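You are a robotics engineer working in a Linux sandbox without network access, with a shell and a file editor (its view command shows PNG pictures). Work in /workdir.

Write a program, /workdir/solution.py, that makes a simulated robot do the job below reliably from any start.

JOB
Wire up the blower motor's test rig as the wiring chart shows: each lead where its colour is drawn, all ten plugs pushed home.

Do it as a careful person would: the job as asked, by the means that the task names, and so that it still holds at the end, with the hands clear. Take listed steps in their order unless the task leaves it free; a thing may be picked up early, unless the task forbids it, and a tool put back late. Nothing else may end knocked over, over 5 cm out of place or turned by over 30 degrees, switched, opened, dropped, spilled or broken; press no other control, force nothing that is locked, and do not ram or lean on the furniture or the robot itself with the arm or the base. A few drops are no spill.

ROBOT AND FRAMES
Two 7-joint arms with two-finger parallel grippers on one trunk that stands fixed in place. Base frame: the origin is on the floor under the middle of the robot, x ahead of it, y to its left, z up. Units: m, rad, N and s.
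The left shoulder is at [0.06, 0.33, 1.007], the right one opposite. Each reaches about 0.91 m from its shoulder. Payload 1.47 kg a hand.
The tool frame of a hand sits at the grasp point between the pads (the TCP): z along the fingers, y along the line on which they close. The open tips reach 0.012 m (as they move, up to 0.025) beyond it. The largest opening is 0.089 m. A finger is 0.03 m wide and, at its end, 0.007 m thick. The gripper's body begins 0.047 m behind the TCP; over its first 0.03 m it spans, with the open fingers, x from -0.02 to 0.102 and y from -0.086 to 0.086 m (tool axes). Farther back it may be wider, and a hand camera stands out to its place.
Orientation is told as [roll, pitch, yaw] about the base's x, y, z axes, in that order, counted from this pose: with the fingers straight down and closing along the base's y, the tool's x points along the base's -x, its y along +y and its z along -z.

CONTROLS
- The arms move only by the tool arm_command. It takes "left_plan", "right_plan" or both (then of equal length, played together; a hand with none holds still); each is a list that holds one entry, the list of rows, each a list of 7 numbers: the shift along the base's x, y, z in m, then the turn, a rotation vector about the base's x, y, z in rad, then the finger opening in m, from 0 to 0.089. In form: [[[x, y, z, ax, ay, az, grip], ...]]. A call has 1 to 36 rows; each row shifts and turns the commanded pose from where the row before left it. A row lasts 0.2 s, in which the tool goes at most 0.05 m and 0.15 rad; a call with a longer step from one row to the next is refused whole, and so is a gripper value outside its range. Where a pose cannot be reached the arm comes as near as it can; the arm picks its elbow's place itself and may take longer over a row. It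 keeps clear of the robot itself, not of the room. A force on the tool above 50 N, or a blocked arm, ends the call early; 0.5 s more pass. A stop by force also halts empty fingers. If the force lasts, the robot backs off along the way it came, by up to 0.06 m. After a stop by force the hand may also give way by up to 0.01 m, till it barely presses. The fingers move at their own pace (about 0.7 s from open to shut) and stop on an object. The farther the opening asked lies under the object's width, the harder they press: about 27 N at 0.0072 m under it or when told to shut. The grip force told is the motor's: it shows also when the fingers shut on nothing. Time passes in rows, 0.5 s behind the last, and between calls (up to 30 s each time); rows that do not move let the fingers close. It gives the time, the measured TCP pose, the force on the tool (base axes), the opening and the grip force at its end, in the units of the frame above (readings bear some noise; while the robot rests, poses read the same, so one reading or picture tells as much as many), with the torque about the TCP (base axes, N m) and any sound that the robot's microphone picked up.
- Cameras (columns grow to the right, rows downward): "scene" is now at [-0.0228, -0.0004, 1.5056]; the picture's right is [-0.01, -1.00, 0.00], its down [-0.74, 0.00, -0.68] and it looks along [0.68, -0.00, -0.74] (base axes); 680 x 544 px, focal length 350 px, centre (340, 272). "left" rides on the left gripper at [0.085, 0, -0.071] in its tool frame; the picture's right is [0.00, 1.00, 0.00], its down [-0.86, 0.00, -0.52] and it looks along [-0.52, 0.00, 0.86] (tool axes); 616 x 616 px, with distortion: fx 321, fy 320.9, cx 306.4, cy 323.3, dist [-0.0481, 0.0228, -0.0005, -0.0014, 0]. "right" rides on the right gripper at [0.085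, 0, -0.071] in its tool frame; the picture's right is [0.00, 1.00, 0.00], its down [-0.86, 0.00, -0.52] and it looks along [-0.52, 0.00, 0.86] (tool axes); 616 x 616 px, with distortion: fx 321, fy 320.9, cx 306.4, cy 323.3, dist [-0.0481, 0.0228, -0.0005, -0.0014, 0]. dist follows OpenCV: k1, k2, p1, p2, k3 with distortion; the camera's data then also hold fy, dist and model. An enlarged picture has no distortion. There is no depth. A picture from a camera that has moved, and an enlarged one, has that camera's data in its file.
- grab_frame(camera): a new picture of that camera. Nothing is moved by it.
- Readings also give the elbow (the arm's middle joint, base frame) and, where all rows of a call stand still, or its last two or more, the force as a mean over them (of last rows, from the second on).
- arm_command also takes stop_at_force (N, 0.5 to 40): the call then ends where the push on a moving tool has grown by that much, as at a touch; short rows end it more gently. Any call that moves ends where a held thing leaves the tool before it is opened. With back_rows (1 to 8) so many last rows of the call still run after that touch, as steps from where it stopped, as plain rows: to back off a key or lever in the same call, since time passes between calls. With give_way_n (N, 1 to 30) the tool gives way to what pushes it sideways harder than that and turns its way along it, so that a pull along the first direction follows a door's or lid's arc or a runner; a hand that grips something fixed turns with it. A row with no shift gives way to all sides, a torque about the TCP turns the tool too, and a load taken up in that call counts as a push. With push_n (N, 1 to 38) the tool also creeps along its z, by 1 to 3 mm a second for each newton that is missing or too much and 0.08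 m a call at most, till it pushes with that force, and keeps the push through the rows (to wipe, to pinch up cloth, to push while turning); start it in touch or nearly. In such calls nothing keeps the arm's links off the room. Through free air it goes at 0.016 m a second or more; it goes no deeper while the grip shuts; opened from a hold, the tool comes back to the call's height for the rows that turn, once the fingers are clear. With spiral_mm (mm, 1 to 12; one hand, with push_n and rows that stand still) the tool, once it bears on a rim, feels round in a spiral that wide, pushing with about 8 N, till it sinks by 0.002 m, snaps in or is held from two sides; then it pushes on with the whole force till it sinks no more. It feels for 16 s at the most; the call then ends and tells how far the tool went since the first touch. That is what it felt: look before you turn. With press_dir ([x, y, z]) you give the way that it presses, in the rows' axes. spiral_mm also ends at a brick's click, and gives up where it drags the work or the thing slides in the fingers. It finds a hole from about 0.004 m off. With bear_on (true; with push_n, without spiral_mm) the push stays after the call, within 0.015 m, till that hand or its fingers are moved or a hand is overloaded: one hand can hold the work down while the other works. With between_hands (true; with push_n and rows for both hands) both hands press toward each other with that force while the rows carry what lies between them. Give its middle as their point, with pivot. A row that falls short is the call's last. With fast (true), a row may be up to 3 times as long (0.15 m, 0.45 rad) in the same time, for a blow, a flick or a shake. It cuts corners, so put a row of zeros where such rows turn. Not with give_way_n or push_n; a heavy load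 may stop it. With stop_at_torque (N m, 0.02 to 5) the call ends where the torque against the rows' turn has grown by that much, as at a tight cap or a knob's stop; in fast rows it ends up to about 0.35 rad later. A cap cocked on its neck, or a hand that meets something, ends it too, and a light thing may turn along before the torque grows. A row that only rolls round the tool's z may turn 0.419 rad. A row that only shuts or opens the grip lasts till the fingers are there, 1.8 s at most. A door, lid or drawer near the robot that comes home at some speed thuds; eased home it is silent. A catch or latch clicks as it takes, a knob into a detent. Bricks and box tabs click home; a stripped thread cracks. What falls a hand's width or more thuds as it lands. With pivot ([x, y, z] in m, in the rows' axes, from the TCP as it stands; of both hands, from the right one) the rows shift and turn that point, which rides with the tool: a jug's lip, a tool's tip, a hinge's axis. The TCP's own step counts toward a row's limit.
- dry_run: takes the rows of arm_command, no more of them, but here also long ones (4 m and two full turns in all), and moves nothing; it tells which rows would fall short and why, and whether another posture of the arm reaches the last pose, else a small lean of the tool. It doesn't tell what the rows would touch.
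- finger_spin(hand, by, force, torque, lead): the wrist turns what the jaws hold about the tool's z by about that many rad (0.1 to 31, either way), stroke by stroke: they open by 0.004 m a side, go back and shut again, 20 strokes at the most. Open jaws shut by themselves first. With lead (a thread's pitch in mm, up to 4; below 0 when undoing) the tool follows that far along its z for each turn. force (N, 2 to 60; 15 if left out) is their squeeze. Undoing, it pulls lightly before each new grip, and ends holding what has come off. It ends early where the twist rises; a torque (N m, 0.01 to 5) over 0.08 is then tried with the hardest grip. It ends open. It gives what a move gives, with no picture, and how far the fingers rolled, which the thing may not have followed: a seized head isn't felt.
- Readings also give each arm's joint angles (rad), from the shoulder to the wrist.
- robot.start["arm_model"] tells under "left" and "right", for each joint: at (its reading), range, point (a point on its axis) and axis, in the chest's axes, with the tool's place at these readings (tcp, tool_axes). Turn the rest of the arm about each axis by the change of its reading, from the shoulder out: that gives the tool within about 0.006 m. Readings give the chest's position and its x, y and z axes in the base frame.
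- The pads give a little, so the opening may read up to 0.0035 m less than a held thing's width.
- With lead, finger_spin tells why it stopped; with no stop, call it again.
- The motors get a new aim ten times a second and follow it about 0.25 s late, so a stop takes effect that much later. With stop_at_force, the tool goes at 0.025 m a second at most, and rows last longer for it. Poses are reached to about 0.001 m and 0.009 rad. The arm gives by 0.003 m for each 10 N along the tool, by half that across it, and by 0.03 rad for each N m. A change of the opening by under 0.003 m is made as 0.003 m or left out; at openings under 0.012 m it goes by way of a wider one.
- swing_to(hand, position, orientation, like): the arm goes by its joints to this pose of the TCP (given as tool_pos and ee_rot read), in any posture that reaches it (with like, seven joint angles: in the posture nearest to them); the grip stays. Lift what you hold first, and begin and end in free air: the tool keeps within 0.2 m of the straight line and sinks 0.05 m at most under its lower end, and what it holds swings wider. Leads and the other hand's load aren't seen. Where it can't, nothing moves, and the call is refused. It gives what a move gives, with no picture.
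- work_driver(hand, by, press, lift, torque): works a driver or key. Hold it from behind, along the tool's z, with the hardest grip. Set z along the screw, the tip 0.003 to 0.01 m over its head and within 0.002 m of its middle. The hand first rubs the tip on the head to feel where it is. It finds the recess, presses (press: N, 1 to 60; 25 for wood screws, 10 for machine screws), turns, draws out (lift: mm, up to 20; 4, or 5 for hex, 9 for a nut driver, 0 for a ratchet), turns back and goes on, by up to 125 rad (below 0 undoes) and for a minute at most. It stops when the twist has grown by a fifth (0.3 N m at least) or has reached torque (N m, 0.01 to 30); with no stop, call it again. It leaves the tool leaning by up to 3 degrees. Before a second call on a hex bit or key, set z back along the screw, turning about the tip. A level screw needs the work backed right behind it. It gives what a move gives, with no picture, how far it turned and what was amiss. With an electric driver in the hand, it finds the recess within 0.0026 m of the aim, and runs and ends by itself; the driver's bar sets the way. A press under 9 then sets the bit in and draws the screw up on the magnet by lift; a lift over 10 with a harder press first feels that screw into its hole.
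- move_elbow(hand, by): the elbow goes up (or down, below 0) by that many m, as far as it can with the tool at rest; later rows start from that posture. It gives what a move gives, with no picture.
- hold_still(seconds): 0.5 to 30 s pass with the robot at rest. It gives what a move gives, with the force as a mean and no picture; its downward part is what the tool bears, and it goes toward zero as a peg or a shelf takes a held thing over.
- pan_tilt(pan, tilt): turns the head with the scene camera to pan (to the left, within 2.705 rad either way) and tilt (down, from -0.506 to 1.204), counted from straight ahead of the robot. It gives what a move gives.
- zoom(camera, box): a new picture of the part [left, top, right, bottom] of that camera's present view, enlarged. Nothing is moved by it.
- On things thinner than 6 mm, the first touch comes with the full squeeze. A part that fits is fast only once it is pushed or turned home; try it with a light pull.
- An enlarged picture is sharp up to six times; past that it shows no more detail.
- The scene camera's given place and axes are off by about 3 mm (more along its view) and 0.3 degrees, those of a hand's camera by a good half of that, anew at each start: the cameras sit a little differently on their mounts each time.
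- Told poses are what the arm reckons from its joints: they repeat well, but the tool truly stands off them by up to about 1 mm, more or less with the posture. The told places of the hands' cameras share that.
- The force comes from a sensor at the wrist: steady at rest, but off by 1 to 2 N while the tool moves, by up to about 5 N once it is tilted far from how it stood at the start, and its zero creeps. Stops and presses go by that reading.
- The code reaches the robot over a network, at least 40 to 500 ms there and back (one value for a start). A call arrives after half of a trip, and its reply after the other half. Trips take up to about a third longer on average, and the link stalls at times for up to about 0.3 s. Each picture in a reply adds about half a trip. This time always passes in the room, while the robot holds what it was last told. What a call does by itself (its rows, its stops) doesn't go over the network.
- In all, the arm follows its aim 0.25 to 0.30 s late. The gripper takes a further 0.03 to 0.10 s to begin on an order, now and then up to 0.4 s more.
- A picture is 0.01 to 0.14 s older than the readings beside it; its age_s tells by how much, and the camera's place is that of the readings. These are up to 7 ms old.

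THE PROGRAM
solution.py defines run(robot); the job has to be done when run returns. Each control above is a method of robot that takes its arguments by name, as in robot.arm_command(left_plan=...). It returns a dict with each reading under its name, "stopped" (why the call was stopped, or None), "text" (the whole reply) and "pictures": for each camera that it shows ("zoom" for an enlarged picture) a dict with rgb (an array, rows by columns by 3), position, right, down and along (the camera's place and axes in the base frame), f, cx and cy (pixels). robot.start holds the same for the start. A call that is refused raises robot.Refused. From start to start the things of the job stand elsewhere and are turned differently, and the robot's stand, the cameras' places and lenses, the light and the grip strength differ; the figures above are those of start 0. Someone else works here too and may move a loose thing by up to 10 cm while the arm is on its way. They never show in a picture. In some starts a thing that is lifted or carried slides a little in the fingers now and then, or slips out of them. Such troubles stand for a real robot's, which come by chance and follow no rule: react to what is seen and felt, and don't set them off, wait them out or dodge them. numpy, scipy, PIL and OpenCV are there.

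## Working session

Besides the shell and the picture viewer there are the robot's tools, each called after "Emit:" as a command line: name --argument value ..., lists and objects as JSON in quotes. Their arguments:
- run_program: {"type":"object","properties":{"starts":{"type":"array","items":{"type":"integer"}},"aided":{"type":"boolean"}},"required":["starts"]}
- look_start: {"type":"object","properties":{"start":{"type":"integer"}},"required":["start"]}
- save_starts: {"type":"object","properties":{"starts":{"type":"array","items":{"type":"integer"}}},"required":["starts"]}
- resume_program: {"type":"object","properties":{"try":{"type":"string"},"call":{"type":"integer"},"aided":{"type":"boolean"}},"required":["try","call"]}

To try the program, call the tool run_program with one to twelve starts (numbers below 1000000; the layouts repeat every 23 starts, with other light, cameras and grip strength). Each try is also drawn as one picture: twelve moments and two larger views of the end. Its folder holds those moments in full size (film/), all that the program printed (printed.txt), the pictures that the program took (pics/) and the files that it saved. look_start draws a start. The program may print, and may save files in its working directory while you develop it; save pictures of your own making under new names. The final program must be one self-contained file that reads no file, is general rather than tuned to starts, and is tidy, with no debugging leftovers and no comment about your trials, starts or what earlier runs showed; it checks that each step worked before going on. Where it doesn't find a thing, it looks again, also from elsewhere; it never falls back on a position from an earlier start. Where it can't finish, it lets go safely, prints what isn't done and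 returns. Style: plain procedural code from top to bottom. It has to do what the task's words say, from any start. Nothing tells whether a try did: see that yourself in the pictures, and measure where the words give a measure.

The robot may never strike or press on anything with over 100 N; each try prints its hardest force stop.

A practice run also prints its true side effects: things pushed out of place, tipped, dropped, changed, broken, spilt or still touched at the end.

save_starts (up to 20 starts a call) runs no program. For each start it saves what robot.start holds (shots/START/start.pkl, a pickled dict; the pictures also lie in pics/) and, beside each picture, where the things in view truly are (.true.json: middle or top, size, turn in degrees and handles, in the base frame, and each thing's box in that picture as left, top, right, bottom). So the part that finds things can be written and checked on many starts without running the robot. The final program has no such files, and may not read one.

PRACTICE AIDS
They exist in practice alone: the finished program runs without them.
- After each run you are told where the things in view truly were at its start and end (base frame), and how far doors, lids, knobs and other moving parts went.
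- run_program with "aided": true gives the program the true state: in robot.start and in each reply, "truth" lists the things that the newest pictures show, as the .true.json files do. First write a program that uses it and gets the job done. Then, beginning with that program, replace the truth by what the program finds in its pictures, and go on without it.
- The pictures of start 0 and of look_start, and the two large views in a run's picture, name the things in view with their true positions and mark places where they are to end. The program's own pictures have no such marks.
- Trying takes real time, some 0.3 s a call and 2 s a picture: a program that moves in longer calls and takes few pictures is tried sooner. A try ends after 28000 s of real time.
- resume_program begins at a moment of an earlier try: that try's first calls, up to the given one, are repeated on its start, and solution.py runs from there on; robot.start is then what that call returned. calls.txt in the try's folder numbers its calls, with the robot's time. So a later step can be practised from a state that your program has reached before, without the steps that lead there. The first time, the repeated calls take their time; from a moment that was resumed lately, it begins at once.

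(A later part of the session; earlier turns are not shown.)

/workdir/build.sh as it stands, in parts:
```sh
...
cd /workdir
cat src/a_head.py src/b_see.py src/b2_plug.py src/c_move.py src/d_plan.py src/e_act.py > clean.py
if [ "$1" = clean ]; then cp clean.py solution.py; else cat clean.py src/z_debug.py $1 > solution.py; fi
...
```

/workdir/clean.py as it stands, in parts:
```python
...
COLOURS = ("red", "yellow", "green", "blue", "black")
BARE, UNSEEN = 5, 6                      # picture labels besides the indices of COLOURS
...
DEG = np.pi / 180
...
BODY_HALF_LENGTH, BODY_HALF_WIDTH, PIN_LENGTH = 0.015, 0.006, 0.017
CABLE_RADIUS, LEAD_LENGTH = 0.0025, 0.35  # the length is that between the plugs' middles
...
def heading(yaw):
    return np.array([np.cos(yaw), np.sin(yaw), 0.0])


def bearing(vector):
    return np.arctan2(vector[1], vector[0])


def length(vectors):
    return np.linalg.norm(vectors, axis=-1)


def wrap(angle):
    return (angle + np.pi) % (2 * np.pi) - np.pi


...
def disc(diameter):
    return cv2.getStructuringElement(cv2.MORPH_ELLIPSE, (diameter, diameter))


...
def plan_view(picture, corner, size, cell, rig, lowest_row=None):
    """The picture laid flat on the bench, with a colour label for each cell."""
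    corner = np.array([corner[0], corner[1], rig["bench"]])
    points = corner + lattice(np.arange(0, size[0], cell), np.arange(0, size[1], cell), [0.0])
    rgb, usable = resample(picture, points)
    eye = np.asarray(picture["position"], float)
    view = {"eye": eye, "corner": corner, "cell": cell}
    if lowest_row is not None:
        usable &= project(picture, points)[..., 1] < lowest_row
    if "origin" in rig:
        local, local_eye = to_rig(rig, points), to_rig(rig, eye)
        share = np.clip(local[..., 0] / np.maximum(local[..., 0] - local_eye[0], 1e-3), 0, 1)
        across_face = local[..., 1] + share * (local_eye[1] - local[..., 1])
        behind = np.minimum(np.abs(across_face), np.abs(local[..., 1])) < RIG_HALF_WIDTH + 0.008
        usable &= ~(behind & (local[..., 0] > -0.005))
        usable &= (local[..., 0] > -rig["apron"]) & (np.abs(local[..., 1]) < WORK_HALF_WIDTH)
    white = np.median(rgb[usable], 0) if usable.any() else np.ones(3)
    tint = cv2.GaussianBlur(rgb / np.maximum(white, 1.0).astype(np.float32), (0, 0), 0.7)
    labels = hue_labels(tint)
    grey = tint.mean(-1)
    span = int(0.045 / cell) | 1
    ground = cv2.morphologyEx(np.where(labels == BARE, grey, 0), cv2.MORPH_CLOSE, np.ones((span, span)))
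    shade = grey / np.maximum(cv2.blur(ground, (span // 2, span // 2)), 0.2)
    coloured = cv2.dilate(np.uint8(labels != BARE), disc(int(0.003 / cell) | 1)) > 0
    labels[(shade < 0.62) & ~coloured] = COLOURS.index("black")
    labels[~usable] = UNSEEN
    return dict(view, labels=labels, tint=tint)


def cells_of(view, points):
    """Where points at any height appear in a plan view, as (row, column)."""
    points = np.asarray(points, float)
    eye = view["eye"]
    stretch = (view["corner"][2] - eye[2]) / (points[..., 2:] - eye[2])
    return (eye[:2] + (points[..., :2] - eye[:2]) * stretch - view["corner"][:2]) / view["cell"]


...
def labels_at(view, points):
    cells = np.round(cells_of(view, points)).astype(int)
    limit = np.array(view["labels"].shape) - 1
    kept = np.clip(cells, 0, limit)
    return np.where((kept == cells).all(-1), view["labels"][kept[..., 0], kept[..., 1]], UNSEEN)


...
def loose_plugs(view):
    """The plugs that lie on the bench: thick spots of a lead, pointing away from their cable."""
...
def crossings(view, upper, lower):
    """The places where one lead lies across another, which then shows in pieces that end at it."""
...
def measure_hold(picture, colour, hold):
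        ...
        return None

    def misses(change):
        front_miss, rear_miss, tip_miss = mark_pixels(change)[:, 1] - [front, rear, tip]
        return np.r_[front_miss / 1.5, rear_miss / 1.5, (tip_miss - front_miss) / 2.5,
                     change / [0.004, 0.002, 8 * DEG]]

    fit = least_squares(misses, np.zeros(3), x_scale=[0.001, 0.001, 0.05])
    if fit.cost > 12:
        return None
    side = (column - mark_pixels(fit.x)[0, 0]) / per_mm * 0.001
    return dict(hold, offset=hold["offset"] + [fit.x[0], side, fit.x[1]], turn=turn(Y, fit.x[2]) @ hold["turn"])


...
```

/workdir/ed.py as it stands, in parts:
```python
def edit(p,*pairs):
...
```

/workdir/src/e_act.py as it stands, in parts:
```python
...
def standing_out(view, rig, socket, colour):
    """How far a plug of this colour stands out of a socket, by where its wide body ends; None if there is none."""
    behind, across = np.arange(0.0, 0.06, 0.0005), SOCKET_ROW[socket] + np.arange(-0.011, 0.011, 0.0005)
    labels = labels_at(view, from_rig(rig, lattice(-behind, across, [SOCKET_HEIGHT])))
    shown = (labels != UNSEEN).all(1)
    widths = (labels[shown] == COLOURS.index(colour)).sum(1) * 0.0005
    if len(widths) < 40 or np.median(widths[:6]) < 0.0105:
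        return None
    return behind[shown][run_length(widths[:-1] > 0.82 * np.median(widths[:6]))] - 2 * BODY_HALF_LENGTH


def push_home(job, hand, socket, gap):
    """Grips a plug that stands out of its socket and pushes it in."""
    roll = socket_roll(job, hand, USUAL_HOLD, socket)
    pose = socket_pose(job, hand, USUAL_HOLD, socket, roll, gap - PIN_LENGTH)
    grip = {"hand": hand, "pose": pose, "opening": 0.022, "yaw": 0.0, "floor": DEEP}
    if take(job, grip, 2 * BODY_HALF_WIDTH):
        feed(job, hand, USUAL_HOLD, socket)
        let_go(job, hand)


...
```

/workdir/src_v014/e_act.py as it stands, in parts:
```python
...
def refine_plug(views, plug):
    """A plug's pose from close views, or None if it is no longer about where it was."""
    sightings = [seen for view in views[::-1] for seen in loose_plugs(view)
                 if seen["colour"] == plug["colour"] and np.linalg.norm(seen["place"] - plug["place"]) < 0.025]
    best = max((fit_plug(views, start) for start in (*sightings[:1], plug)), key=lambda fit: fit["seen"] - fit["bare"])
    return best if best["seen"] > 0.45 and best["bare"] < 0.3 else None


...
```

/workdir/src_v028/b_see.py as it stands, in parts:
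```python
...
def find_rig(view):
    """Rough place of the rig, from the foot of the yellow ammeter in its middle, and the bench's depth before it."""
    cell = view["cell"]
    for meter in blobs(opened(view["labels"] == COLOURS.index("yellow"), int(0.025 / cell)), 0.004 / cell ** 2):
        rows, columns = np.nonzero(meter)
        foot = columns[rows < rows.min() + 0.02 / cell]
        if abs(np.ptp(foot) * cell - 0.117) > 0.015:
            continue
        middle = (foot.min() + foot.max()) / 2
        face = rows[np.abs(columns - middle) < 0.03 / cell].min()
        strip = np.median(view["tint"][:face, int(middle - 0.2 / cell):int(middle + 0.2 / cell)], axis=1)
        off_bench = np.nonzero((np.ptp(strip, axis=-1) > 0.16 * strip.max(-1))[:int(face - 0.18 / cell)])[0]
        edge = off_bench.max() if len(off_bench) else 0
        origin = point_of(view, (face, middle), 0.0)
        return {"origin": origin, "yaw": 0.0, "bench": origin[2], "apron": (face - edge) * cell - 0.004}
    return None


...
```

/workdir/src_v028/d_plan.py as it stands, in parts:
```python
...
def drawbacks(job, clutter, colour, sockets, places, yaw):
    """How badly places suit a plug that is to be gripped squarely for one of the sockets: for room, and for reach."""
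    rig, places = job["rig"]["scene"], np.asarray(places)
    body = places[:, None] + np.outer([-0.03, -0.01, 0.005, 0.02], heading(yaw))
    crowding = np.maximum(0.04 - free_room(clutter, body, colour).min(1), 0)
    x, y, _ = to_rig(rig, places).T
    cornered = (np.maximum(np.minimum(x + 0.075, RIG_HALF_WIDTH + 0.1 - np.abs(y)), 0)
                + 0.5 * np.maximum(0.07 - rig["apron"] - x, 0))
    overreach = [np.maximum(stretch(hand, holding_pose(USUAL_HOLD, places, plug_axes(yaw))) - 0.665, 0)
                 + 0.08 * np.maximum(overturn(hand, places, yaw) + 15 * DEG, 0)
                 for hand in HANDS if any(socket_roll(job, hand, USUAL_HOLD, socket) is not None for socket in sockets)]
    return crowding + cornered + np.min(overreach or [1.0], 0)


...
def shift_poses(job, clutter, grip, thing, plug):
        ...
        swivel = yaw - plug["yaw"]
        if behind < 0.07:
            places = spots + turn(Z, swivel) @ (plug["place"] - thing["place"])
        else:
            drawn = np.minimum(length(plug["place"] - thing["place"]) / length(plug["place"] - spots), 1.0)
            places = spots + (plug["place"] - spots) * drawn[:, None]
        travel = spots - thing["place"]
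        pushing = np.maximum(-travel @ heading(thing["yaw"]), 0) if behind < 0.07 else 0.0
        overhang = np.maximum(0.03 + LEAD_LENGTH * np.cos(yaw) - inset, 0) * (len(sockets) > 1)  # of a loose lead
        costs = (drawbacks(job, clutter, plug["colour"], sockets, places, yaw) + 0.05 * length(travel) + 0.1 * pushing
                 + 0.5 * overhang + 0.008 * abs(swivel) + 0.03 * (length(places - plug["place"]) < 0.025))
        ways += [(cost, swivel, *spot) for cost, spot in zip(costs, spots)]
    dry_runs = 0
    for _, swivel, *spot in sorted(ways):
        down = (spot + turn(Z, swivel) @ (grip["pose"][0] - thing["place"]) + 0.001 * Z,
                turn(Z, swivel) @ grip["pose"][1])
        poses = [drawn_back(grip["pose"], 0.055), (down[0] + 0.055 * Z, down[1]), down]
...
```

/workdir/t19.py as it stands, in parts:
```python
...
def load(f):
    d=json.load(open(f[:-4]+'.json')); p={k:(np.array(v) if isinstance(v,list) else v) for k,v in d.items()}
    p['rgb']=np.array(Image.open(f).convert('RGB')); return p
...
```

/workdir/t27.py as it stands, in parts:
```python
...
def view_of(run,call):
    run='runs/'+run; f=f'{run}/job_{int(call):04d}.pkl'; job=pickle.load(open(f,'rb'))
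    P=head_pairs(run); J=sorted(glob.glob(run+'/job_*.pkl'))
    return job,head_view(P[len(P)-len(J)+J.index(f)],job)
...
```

```bash
cd /workdir; python3 t40.py '028_*' '02[23]_*' '019_*' 2>&1 | tail -8;  python3 t40.py '028_*' '022_*' -v | head -48 | paste - - | cut -c1-170
```

```text
Traceback (most recent call last):
  File "/workdir/t40.py", line 17, in <module>
    ty=min([-90,10,60,110],key=lambda y:abs(y-rig['left'][1]))
  File "/workdir/t40.py", line 17, in <lambda>
    ty=min([-90,10,60,110],key=lambda y:abs(y-rig['left'][1]))
                                              ~~~^^^^^^^^
KeyError: 'left'
022_start47 left [ 1.6  0.2  1.1 -0.2  0.   0.3  0.6]	022_start47 right [ 1.2  0.1  1.1  0.2 -0.2  0.3  0.3]
022_start48 left [ 1.3  0.   1.2  0.1 -0.3  0.2  0.5]	022_start48 right [-2.4  0.  -2.2  0.4 -1.1  0.2  0.4]
022_start49 left [-1.7  0.1 -0.9  0.5 -0.4  0.3  0.4]	022_start49 right [-2.2  0.2 -1.4  0.3 -0.5  0.2  0.2]
022_start50 left [0.8 0.4 1.4 0.2 0.3 0.4 0.7]	022_start50 right [-0.4  0.1  0.4  0.4  0.   0.1  0.4]
022_start52 left [-1.6  0.  -1.7 -0.1 -0.3  0.1  0.3]	022_start52 right [ 0.1  0.4 -0.8 -0.3 -0.6  0.1  0.1]
022_start53 left [-1.1 -0.4 -0.4  0.3  0.1  0.2  0.4]	022_start53 right [-1.  -1.4  1.1  1.1 -0.7  0.5  0.5]
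022_start54 left [-2.5  0.6 -1.4 -0.1 -0.5  0.5  0.4]	022_start54 right [ 2.2  0.7  1.4  0.3 -0.9  0.   0. ]Traceback (most recent call last):
  File "/workdir/t40.py", line 17, in <module>
    ty=min([-90,10,60,110],key=lambda y:abs(y-rig['left'][1]))
  File "/workdir/t40.py", line 17, in <lambda>
    ty=min([-90,10,60,110],key=lambda y:abs(y-rig['left'][1]))
                                              ~~~^^^^^^^^
KeyError: 'left'
```

```bash
cd /workdir; cat > t41.py <<'E'
# recompute close views from pictures: t41.py run:call ...
import t19; from t19 import *
PAL=np.array([(0,0,255),(0,220,255),(0,170,0),(255,80,0),(0,0,0),(200,200,200),(110,110,110)],np.uint8)
def redo(f):
    d=pickle.load(open(f,'rb')); run=os.path.dirname(f); hand=d['grip']['hand']; job=d['job']; out=[]
    P=[(g,json.load(open(g[:-4]+'.json'))) for g in glob.glob(f'{run}/pics/*_{hand}.png')]
    for v in d['views']:
        g=min(P,key=lambda p:length(np.array(p[1]['position'])-v['eye']))[0]
        cands=[p for p in P if length(np.array(p[1]['position'])-v['eye'])<0.006]
        best=None
        for g,_ in cands:
            p=load(g); p['position']=v['eye']
            w=plan_view(p,v['corner'][:2],(0.28,0.28),0.0005,job['rig'][hand],None)
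            w['labels'][v['labels']==UNSEEN]=UNSEEN
            s=(w['labels']==v['labels']).mean()
            if best is None or s>best[0]: best=(s,w)
        out.append(best[1])
    return d,out
if __name__=='__main__':
    ims=[]
    for a in sys.argv[1:]:
        r,c=a.split(':'); d,vs=redo(f'runs/{r}/views_{int(c):04d}.pkl')
        for v in vs[1:]:
            c=cells_of(v,d['middle']).astype(int); s=np.s_[c[0]-60:c[0]+60,c[1]-90:c[1]+90]
            ims.append(np.hstack([np.uint8(np.clip(v['tint'][s][...,::-1]*200,0,255)),PAL[v['labels'][s]]]))
            print(a,np.round(v['tint'][c[0]-20:c[0]+21:2,c[1]].mean(-1),2))
    cv2.imwrite('v/a.png',cv2.resize(np.vstack([np.hstack(ims[i:i+2]) for i in range(0,len(ims),2)]),None,fx=2,fy=2,interpolation=cv2.INTER_NEAREST))
E
python3 t41.py 028_start92:120 028_start101:201; for r in runs/028_* runs/02[23]_* runs/019_*; do grep -H 'refined black' $r/log.txt; done | grep -oE 'seen [0-9.]+ bare [0-9.]+' | awk '{print $4}' | sort -n | uniq -c | tr '\n' ' '
```

```text
028_start92:120 [0.53 0.48 0.38 0.42 0.39 0.5  0.65 0.67 0.68 0.66 0.65 0.63 0.63 0.62
 0.55 0.38 0.49 0.7  0.75 0.8  0.84]
028_start92:120 [0.51 0.49 0.34 0.38 0.42 0.45 0.6  0.62 0.6  0.61 0.63 0.61 0.59 0.59
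 0.56 0.42 0.38 0.63 0.72 0.75 0.79]
028_start101:201 [0.89 0.87 0.8  0.52 0.46 0.62 0.66 0.65 0.66 0.65 0.65 0.64 0.64 0.62
 0.45 0.42 0.65 0.75 0.77 0.81 0.85]
028_start101:201 [0.87 0.85 0.72 0.45 0.52 0.63 0.65 0.65 0.65 0.65 0.64 0.63 0.63 0.57
 0.38 0.48 0.7  0.75 0.78 0.81 0.84]
     72 0.00      11 0.01       2 0.02 
```

View /workdir/v/a.png

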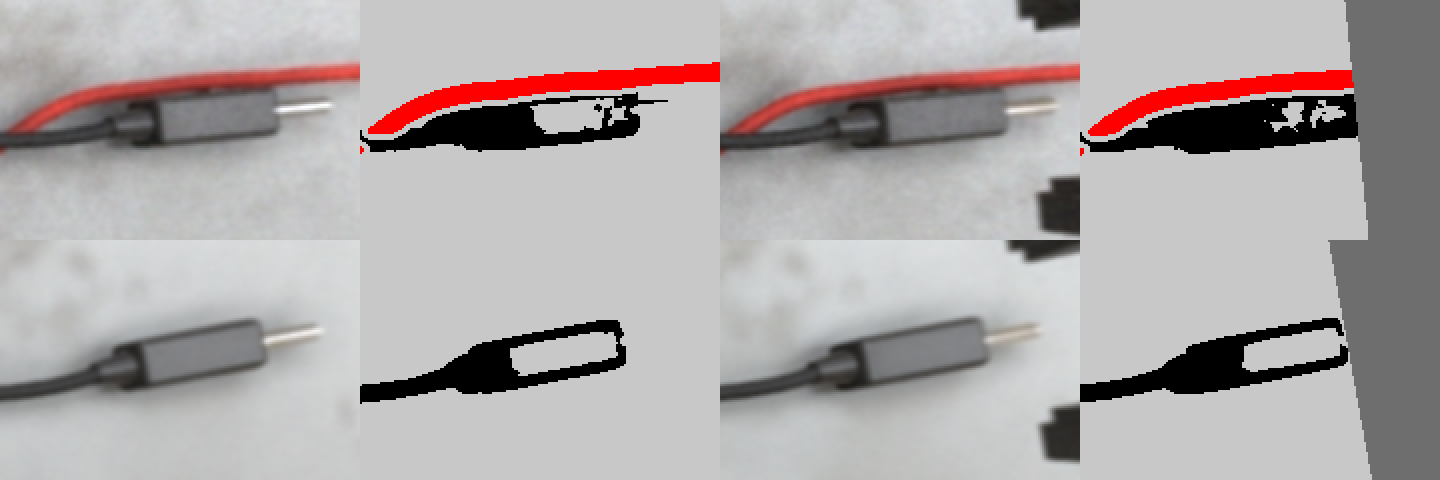

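```bash
cd /workdir; cp clean.py old_clean.py; Q=-q python3 t33.py '028_*' '02[23]_*'; python3 - <<'E'
from ed import edit
edit('b_see.py',
('''    labels[(shade < 0.62) & ~coloured] = COLOURS.index("black")
''','''    dark = cv2.morphologyEx(np.uint8((shade < 0.62) & ~coloured), cv2.MORPH_CLOSE, disc(int(0.011 / cell) | 1)) > 0
    labels[dark & (shade < 0.75) & ~coloured] = COLOURS.index("black")  # with the gleam on a plug's top
'''))
edit('b2_plug.py',
('''    if fit.cost > 12:
''','''    if fit.cost > 12 or fit.x[1] < -0.003:  # a plug slides down in the fingers, not up
'''))
edit('e_act.py',
(('    shown = (labels != UNSEEN).all(1)','def push_home'),'''    own = labels == COLOURS.index(colour)
    shown = (own | (labels == BARE)).all(1) | (own.sum(1) * 0.0005 > 0.0105) & (labels != UNSEEN).all(1)
    widths = own[shown].sum(1) * 0.0005
    if len(widths) < 20 or np.median(widths[:6]) < 0.0105:
        return None
    narrow = np.convolve(widths < 0.82 * np.median(widths[:6]), np.ones(3), "valid") == 3
    return behind[shown][np.argmax(narrow) - 1] - 2 * BODY_HALF_LENGTH


'''))
E
./build.sh; Q=-q python3 t33.py '028_*' '02[23]_*'; cat > t42.py <<'E'
import sys,glob,pickle
import clean as new, old_clean as old, numpy as np
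n=0
for f in sorted(sum((glob.glob('runs/'+g+'/sock_*') for g in sys.argv[1:]),[])):
    d=pickle.load(open(f,'rb')); a,b=(m.standing_out(d['view'],d['rig'],d['socket'],d['colour']) for m in (old,new)); n+=1
    if (a is None)!=(b is None) or a is not None and abs(a-b)>0.0012: print(f[5:-4],d['colour'],a and round(a*1e3,1),b and round(b*1e3,1))
print(n)
E
python3 t42.py '028_*' '02[23]_*' '019_*'
```

```text
545 ok of which bad 40 none 19
rms [6.2 1.4 0.9 1.4] median abs [0.7 0.5 0.4 0.4]
1313 clean.py
541 ok of which bad 36 none 23
rms [6.2 1.4 0.8 1.4] median abs [0.6 0.5 0.4 0.4]
023_start67/sock_0724 green 0.5 -1.0
028_start94/sock_0474 red 6.5 -4.5
028_start94/sock_0539 red 6.0 -4.5
028_start94/sock_0601 red 5.5 -4.5
779
```

```bash
cd /workdir; python3 - <<'E'
from ed import edit
edit('e_act.py',
(('    own = labels == COLOURS.index(colour)\n    shown','        return None\n    narrow'),'''    shown = (labels != UNSEEN).all(1)
    widths = (labels[shown] == COLOURS.index(colour)).sum(1) * 0.0005
    if len(widths) < 40 or np.median(widths[:6]) < 0.0105:
'''))
E
./build.sh; python3 t42.py '028_*' '02[23]_*' '019_*'; cat > t43.py <<'E'
# effect of the new plan_view on head views and on black close views
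import t19, t27, t41; from t27 import *
from multiprocessing import Pool
def head(f):
    job,v=view_of(f.split('/')[1],f[-8:-4]); A,B=loose_plugs(job['view']),loose_plugs(v); out=[]
    for X_,Y_,tag in ((A,B,'gone'),(B,A,'new')):
        for a in X_:
            b=[b for b in Y_ if b['colour']==a['colour'] and length(a['place']-b['place'])<0.004 and abs(wrap(a['yaw']-b['yaw']))<0.2]
            if not b: out.append(f"{f[5:-4]} {tag} {a['colour']} {(a['place'][:2]*1e3).round()} {a['yaw']/DEG:.0f} area {a['area']*1e6:.0f}")
    for c in COLOURS[:4]:
        for u,l in ((c,'black'),('black',c)):
            if len(crossings(job['view'],u,l))!=len(crossings(v,u,l)): out.append(f"{f[5:-4]} cross {u}>{l} {len(crossings(job['view'],u,l))} {len(crossings(v,u,l))}")
    return out
def close(f):
    d=pickle.load(open(f,'rb'))
    if labels_at(d['views'][0],d['middle'])!=4 and labels_at(d['views'][1],d['middle'])!=4 and '92/views_0120' not in f: return []
    T=[t for t in d['job']['now']['truth'] if t['name']=='black plug']; t=min(T,key=lambda t:length(np.array(t['centre'])-d['middle']))
    _,vs=t41.redo(f); yaw=bearing(np.array(t['centre'])-d['middle']); ty=(t['yaw']+90)*DEG
    p={'colour':'black','place':d['middle'],'yaw':ty,'pitch':0.0}; true=np.array(t['centre'])-0.0085*heading(ty); s=f[5:-4]
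    for V in (d['views'],vs):
        r=refine_plug(V,p); s+=' | '+(r and f"{((r['place']-true)*1e3).round(1)} {wrap(r['yaw']-ty)/DEG:.0f} {r['seen']:.2f} {r['bare']:.2f}" or 'None')
    return [s]
if __name__=='__main__':
    with Pool(2) as P:
        for o in P.imap(head,sorted(glob.glob('runs/028_*/job_*.pkl'))): o and print(*o,sep='\n')
        for o in P.imap(close,sorted(glob.glob('runs/028_*/views_*.pkl'))): o and print(*o,sep='\n')
E
time python3 t43.py
```

```text
1312 clean.py
028_start94/sock_0474 red 6.5 -4.5
028_start94/sock_0539 red 6.0 -4.5
028_start94/sock_0601 red 5.5 -4.5
779
028_start103/job_0246 new black [ 468. -559.] -98 area 162
028_start103/job_0331 new black [ 468. -558.] -100 area 165
028_start92/job_0076 gone red [523.  29.] 103 area 608
028_start92/job_0076 gone yellow [553. 418.] 94 area 759
028_start92/job_0076 gone yellow [585.  78.] -80 area 720
028_start92/job_0076 gone green [666. 473.] 86 area 657
028_start92/job_0076 gone green [644. 130.] -87 area 609
028_start92/job_0076 gone blue [ 536. -346.] -49 area 534
028_start92/job_0076 new red [525.  19.] 103 area 223
028_start92/job_0076 new blue [611.   0.] -92 area 665
028_start92/job_0076 cross blue>black 1 0
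028_start92/job_0113 new blue [611.   1.] -93 area 670
028_start92/job_0113 new blue [670. 339.] 76 area 612
028_start92/job_0113 cross red>black 1 0
028_start92/job_0113 cross blue>black 3 0
028_start92/job_0123 new blue [ 536. -346.] -49 area 534
028_start92/job_0123 cross blue>black 3 1
028_start92/job_0133 gone black [ 470. -602.] -100 area 288
028_start92/job_0133 new black [ 470. -597.] -98 area 420
028_start92/job_0175 gone yellow [587.  60.] -32 area 669
028_start92/job_0175 new yellow [553. 418.] 94 area 759
028_start92/job_0175 new yellow [585.  78.] -80 area 720
028_start92/job_0292 cross red>black 0 1
028_start100/views_0293 | [0.1 0.9 0. ] 0 1.00 0.00 | [0.2 0.9 0. ] 0 1.00 0.00
028_start100/views_0335 | [ 0.2 -2.7 -0.1] 2 1.00 0.00 | [ 0.2 -2.6 -0.1] 2 1.00 0.00
028_start101/views_0201 | None | [-0.1 -1.6  0.3] 1 1.00 0.00
028_start101/views_0426 | [2.  1.6 0.5] 0 0.99 0.00 | [2.1 1.5 0.5] -0 0.99 0.00
028_start101/views_0469 | [-0.5 -0.7  0.2] 3 1.00 0.00 | [-0.5 -0.9  0.2] 3 1.00 0.00
028_start102/views_0297 | [ 1.3 -0.8  0.2] -0 0.98 0.00 | [ 1.3 -0.9  0.2] 0 0.98 0.00
028_start102/views_0344 | [-0.7  0.6  0.2] 1 1.00 0.00 | [-0.9  0.7  0.2] 2 1.00 0.00
028_start103/views_0375 | [1.1 1.9 0.4] 0 1.00 0.00 | [1.1 2.  0.4] -0 1.00 0.00
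028_start103/views_0420 | [ 1.7 -1.3 -0.2] 2 0.97 0.00 | [ 2.  -1.  -0.2] 2 0.97 0.00
028_start92/views_0120 | None | [ 0.4 -4.8  1.4] 0 0.98 0.03
028_start92/views_0299 | [-0.3  3.1  0.4] -0 1.00 0.00 | [-0.4  3.2  0.4] -0 1.00 0.00
028_start92/views_0340 | [-1.4 -2.   0.5] 2 1.00 0.00 | [-1.5 -2.   0.5] 2 1.00 0.00
028_start93/views_0042 | [-0.3  1.4 -0.2] -1 1.00 0.00 | [-0.4  1.6 -0.2] -1 1.00 0.00
028_start93/views_0085 | [-1.1  1.4 -0.2] -1 1.00 0.00 | [-1.1  1.4 -0.2] -1 1.00 0.00
028_start94/views_0316 | [-1.4  2.1  0. ] -0 1.00 0.00 | [-1.4  2.   0. ] -0 1.00 0.00
028_start94/views_0361 | [-0.8 -2.4 -1. ] 2 1.00 0.00 | [-0.9 -2.6 -1. ] 2 1.00 0.00
028_start95/views_0283 | [-2.6 -3.5 -0.1] -1 0.97 0.00 | [-2.6 -3.5 -0.1] -1 0.97 0.00
028_start95/views_0325 | [0.8 0.  0.4] 1 1.00 0.00 | [0.9 0.2 0.4] 1 1.00 0.00
028_start96/views_0288 | [-0.5  0.6  0.6] 1 0.98 0.00 | [-0.5  0.7  0.6] 0 0.98 0.00
028_start96/views_0336 | [-2.1 -1.6  0.4] 2 1.00 0.00 | [-2.2 -1.6  0.4] 2 1.00 0.00
028_start97/views_0246 | [-2.9 -1.  -0.1] 0 1.00 0.00 | [-2.9 -1.2 -0.1] -0 1.00 0.00
028_start97/views_0290 | [-2.7 -1.5  0.5] 2 1.00 0.00 | [-2.8 -1.6  0.5] 1 1.00 0.00
028_start98/views_0308 | [ 1.3 -2.3  0.3] -0 1.00 0.01 | [ 1.3 -2.2  0.3] -0 1.00 0.00
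028_start98/views_0354 | [-1.4 -3.1  1.3] 2 1.00 0.00 | [-1.3 -2.9  1.3] 3 1.00 0.00
028_start99/views_0059 | [0.9 0.5 0.1] -0 1.00 0.00 | [0.9 0.5 0.1] -0 1.00 0.00
028_start99/views_0103 | [0.5 1.5 0.1] -1 1.00 0.00 | [0.8 1.  0.1] -2 1.00 0.00
real	0m37.538s
user	1m9.317s
sys	0m3.670s
```

```bash
cd /workdir; python3 - <<'E'
import glob,pickle
from clean import *
for r in sorted(glob.glob('runs/028_*')+glob.glob('runs/022_*')):
    J=sorted(glob.glob(r+'/job_*.pkl'))
    if not J: continue
    j=pickle.load(open(J[0],'rb')); out=[]
    for f in J:
        out+=[f"{p['colour'][:3]}{p['place'][0]*1e3:.0f},{p['place'][1]*1e3:.0f}a{p['area']*1e6:.0f}" for p in loose_plugs(pickle.load(open(f,'rb'))['view']) if p['place'][0]<0.49 or p['area']<3.5e-4]
    print(r[5:],round(j['rig']['scene']['apron']*1e3),*out[:8])
E
python3 t27.py -w 028_start103:246,331
```

```text
022_start47 224 blu570,-51a275
022_start48 223 red636,327a188 red636,327a188 red636,327a188 red636,327a188 red636,327a188 red636,327a188 red636,327a188
022_start49 223
022_start50 223 red487,-599a686 red488,-599a673 red487,-599a681 bla469,-573a228 red488,-599a673 bla469,-575a188 red488,-599a663 red488,-599a664
022_start52 223
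022_start53 223
022_start54 225
022_start56 223
022_start57 225 red640,119a277
022_start61 223
022_start63 225
028_start100 221
028_start101 220
028_start102 224
028_start103 224 gre658,397a291
028_start92 221 bla470,-601a324 bla470,-598a396 bla470,-597a402 bla470,-598a380 bla470,-602a288 bla470,-599a368 bla470,-599a367 bla470,-602a288
028_start93 225 blu569,-52a222 blu572,-30a189 blu652,-411a163
028_start94 223 red644,341a280 red642,343a324 red643,342a348 red643,342a346 red643,342a348
028_start95 222
028_start96 222 bla587,-274a335 bla587,-274a338
028_start97 226 bla464,-598a387 bla464,-593a485 bla464,-593a496 bla464,-594a481 bla464,-604a246 bla464,-600a236 bla464,-601a305
028_start98 224
028_start99 224 red666,72a296 red666,71a297 red659,69a333
```

View /workdir/v/a.png

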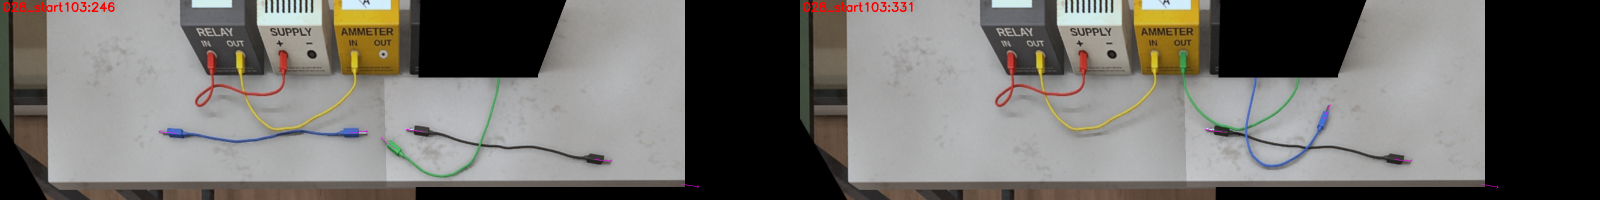

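```bash
cd /workdir; python3 - <<'E'
from ed import edit
edit('b_see.py',
('''        edge = off_bench.max() if len(off_bench) else 0
''','''        edge = (off_bench.max() if len(off_bench) else 0) + 0.016 / cell  # past the bench's front side
'''),
('''(face - edge) * cell - 0.004}''','''(face - edge) * cell}'''))
edit('d_plan.py',
('np.maximum(0.07 - rig["apron"] - x, 0)','np.maximum(0.058 - rig["apron"] - x, 0)'),
('np.maximum(0.03 + LEAD_LENGTH','np.maximum(0.02 + LEAD_LENGTH'))
E
./build.sh; cp -r src src_v029
```

```text
1312 clean.py
```

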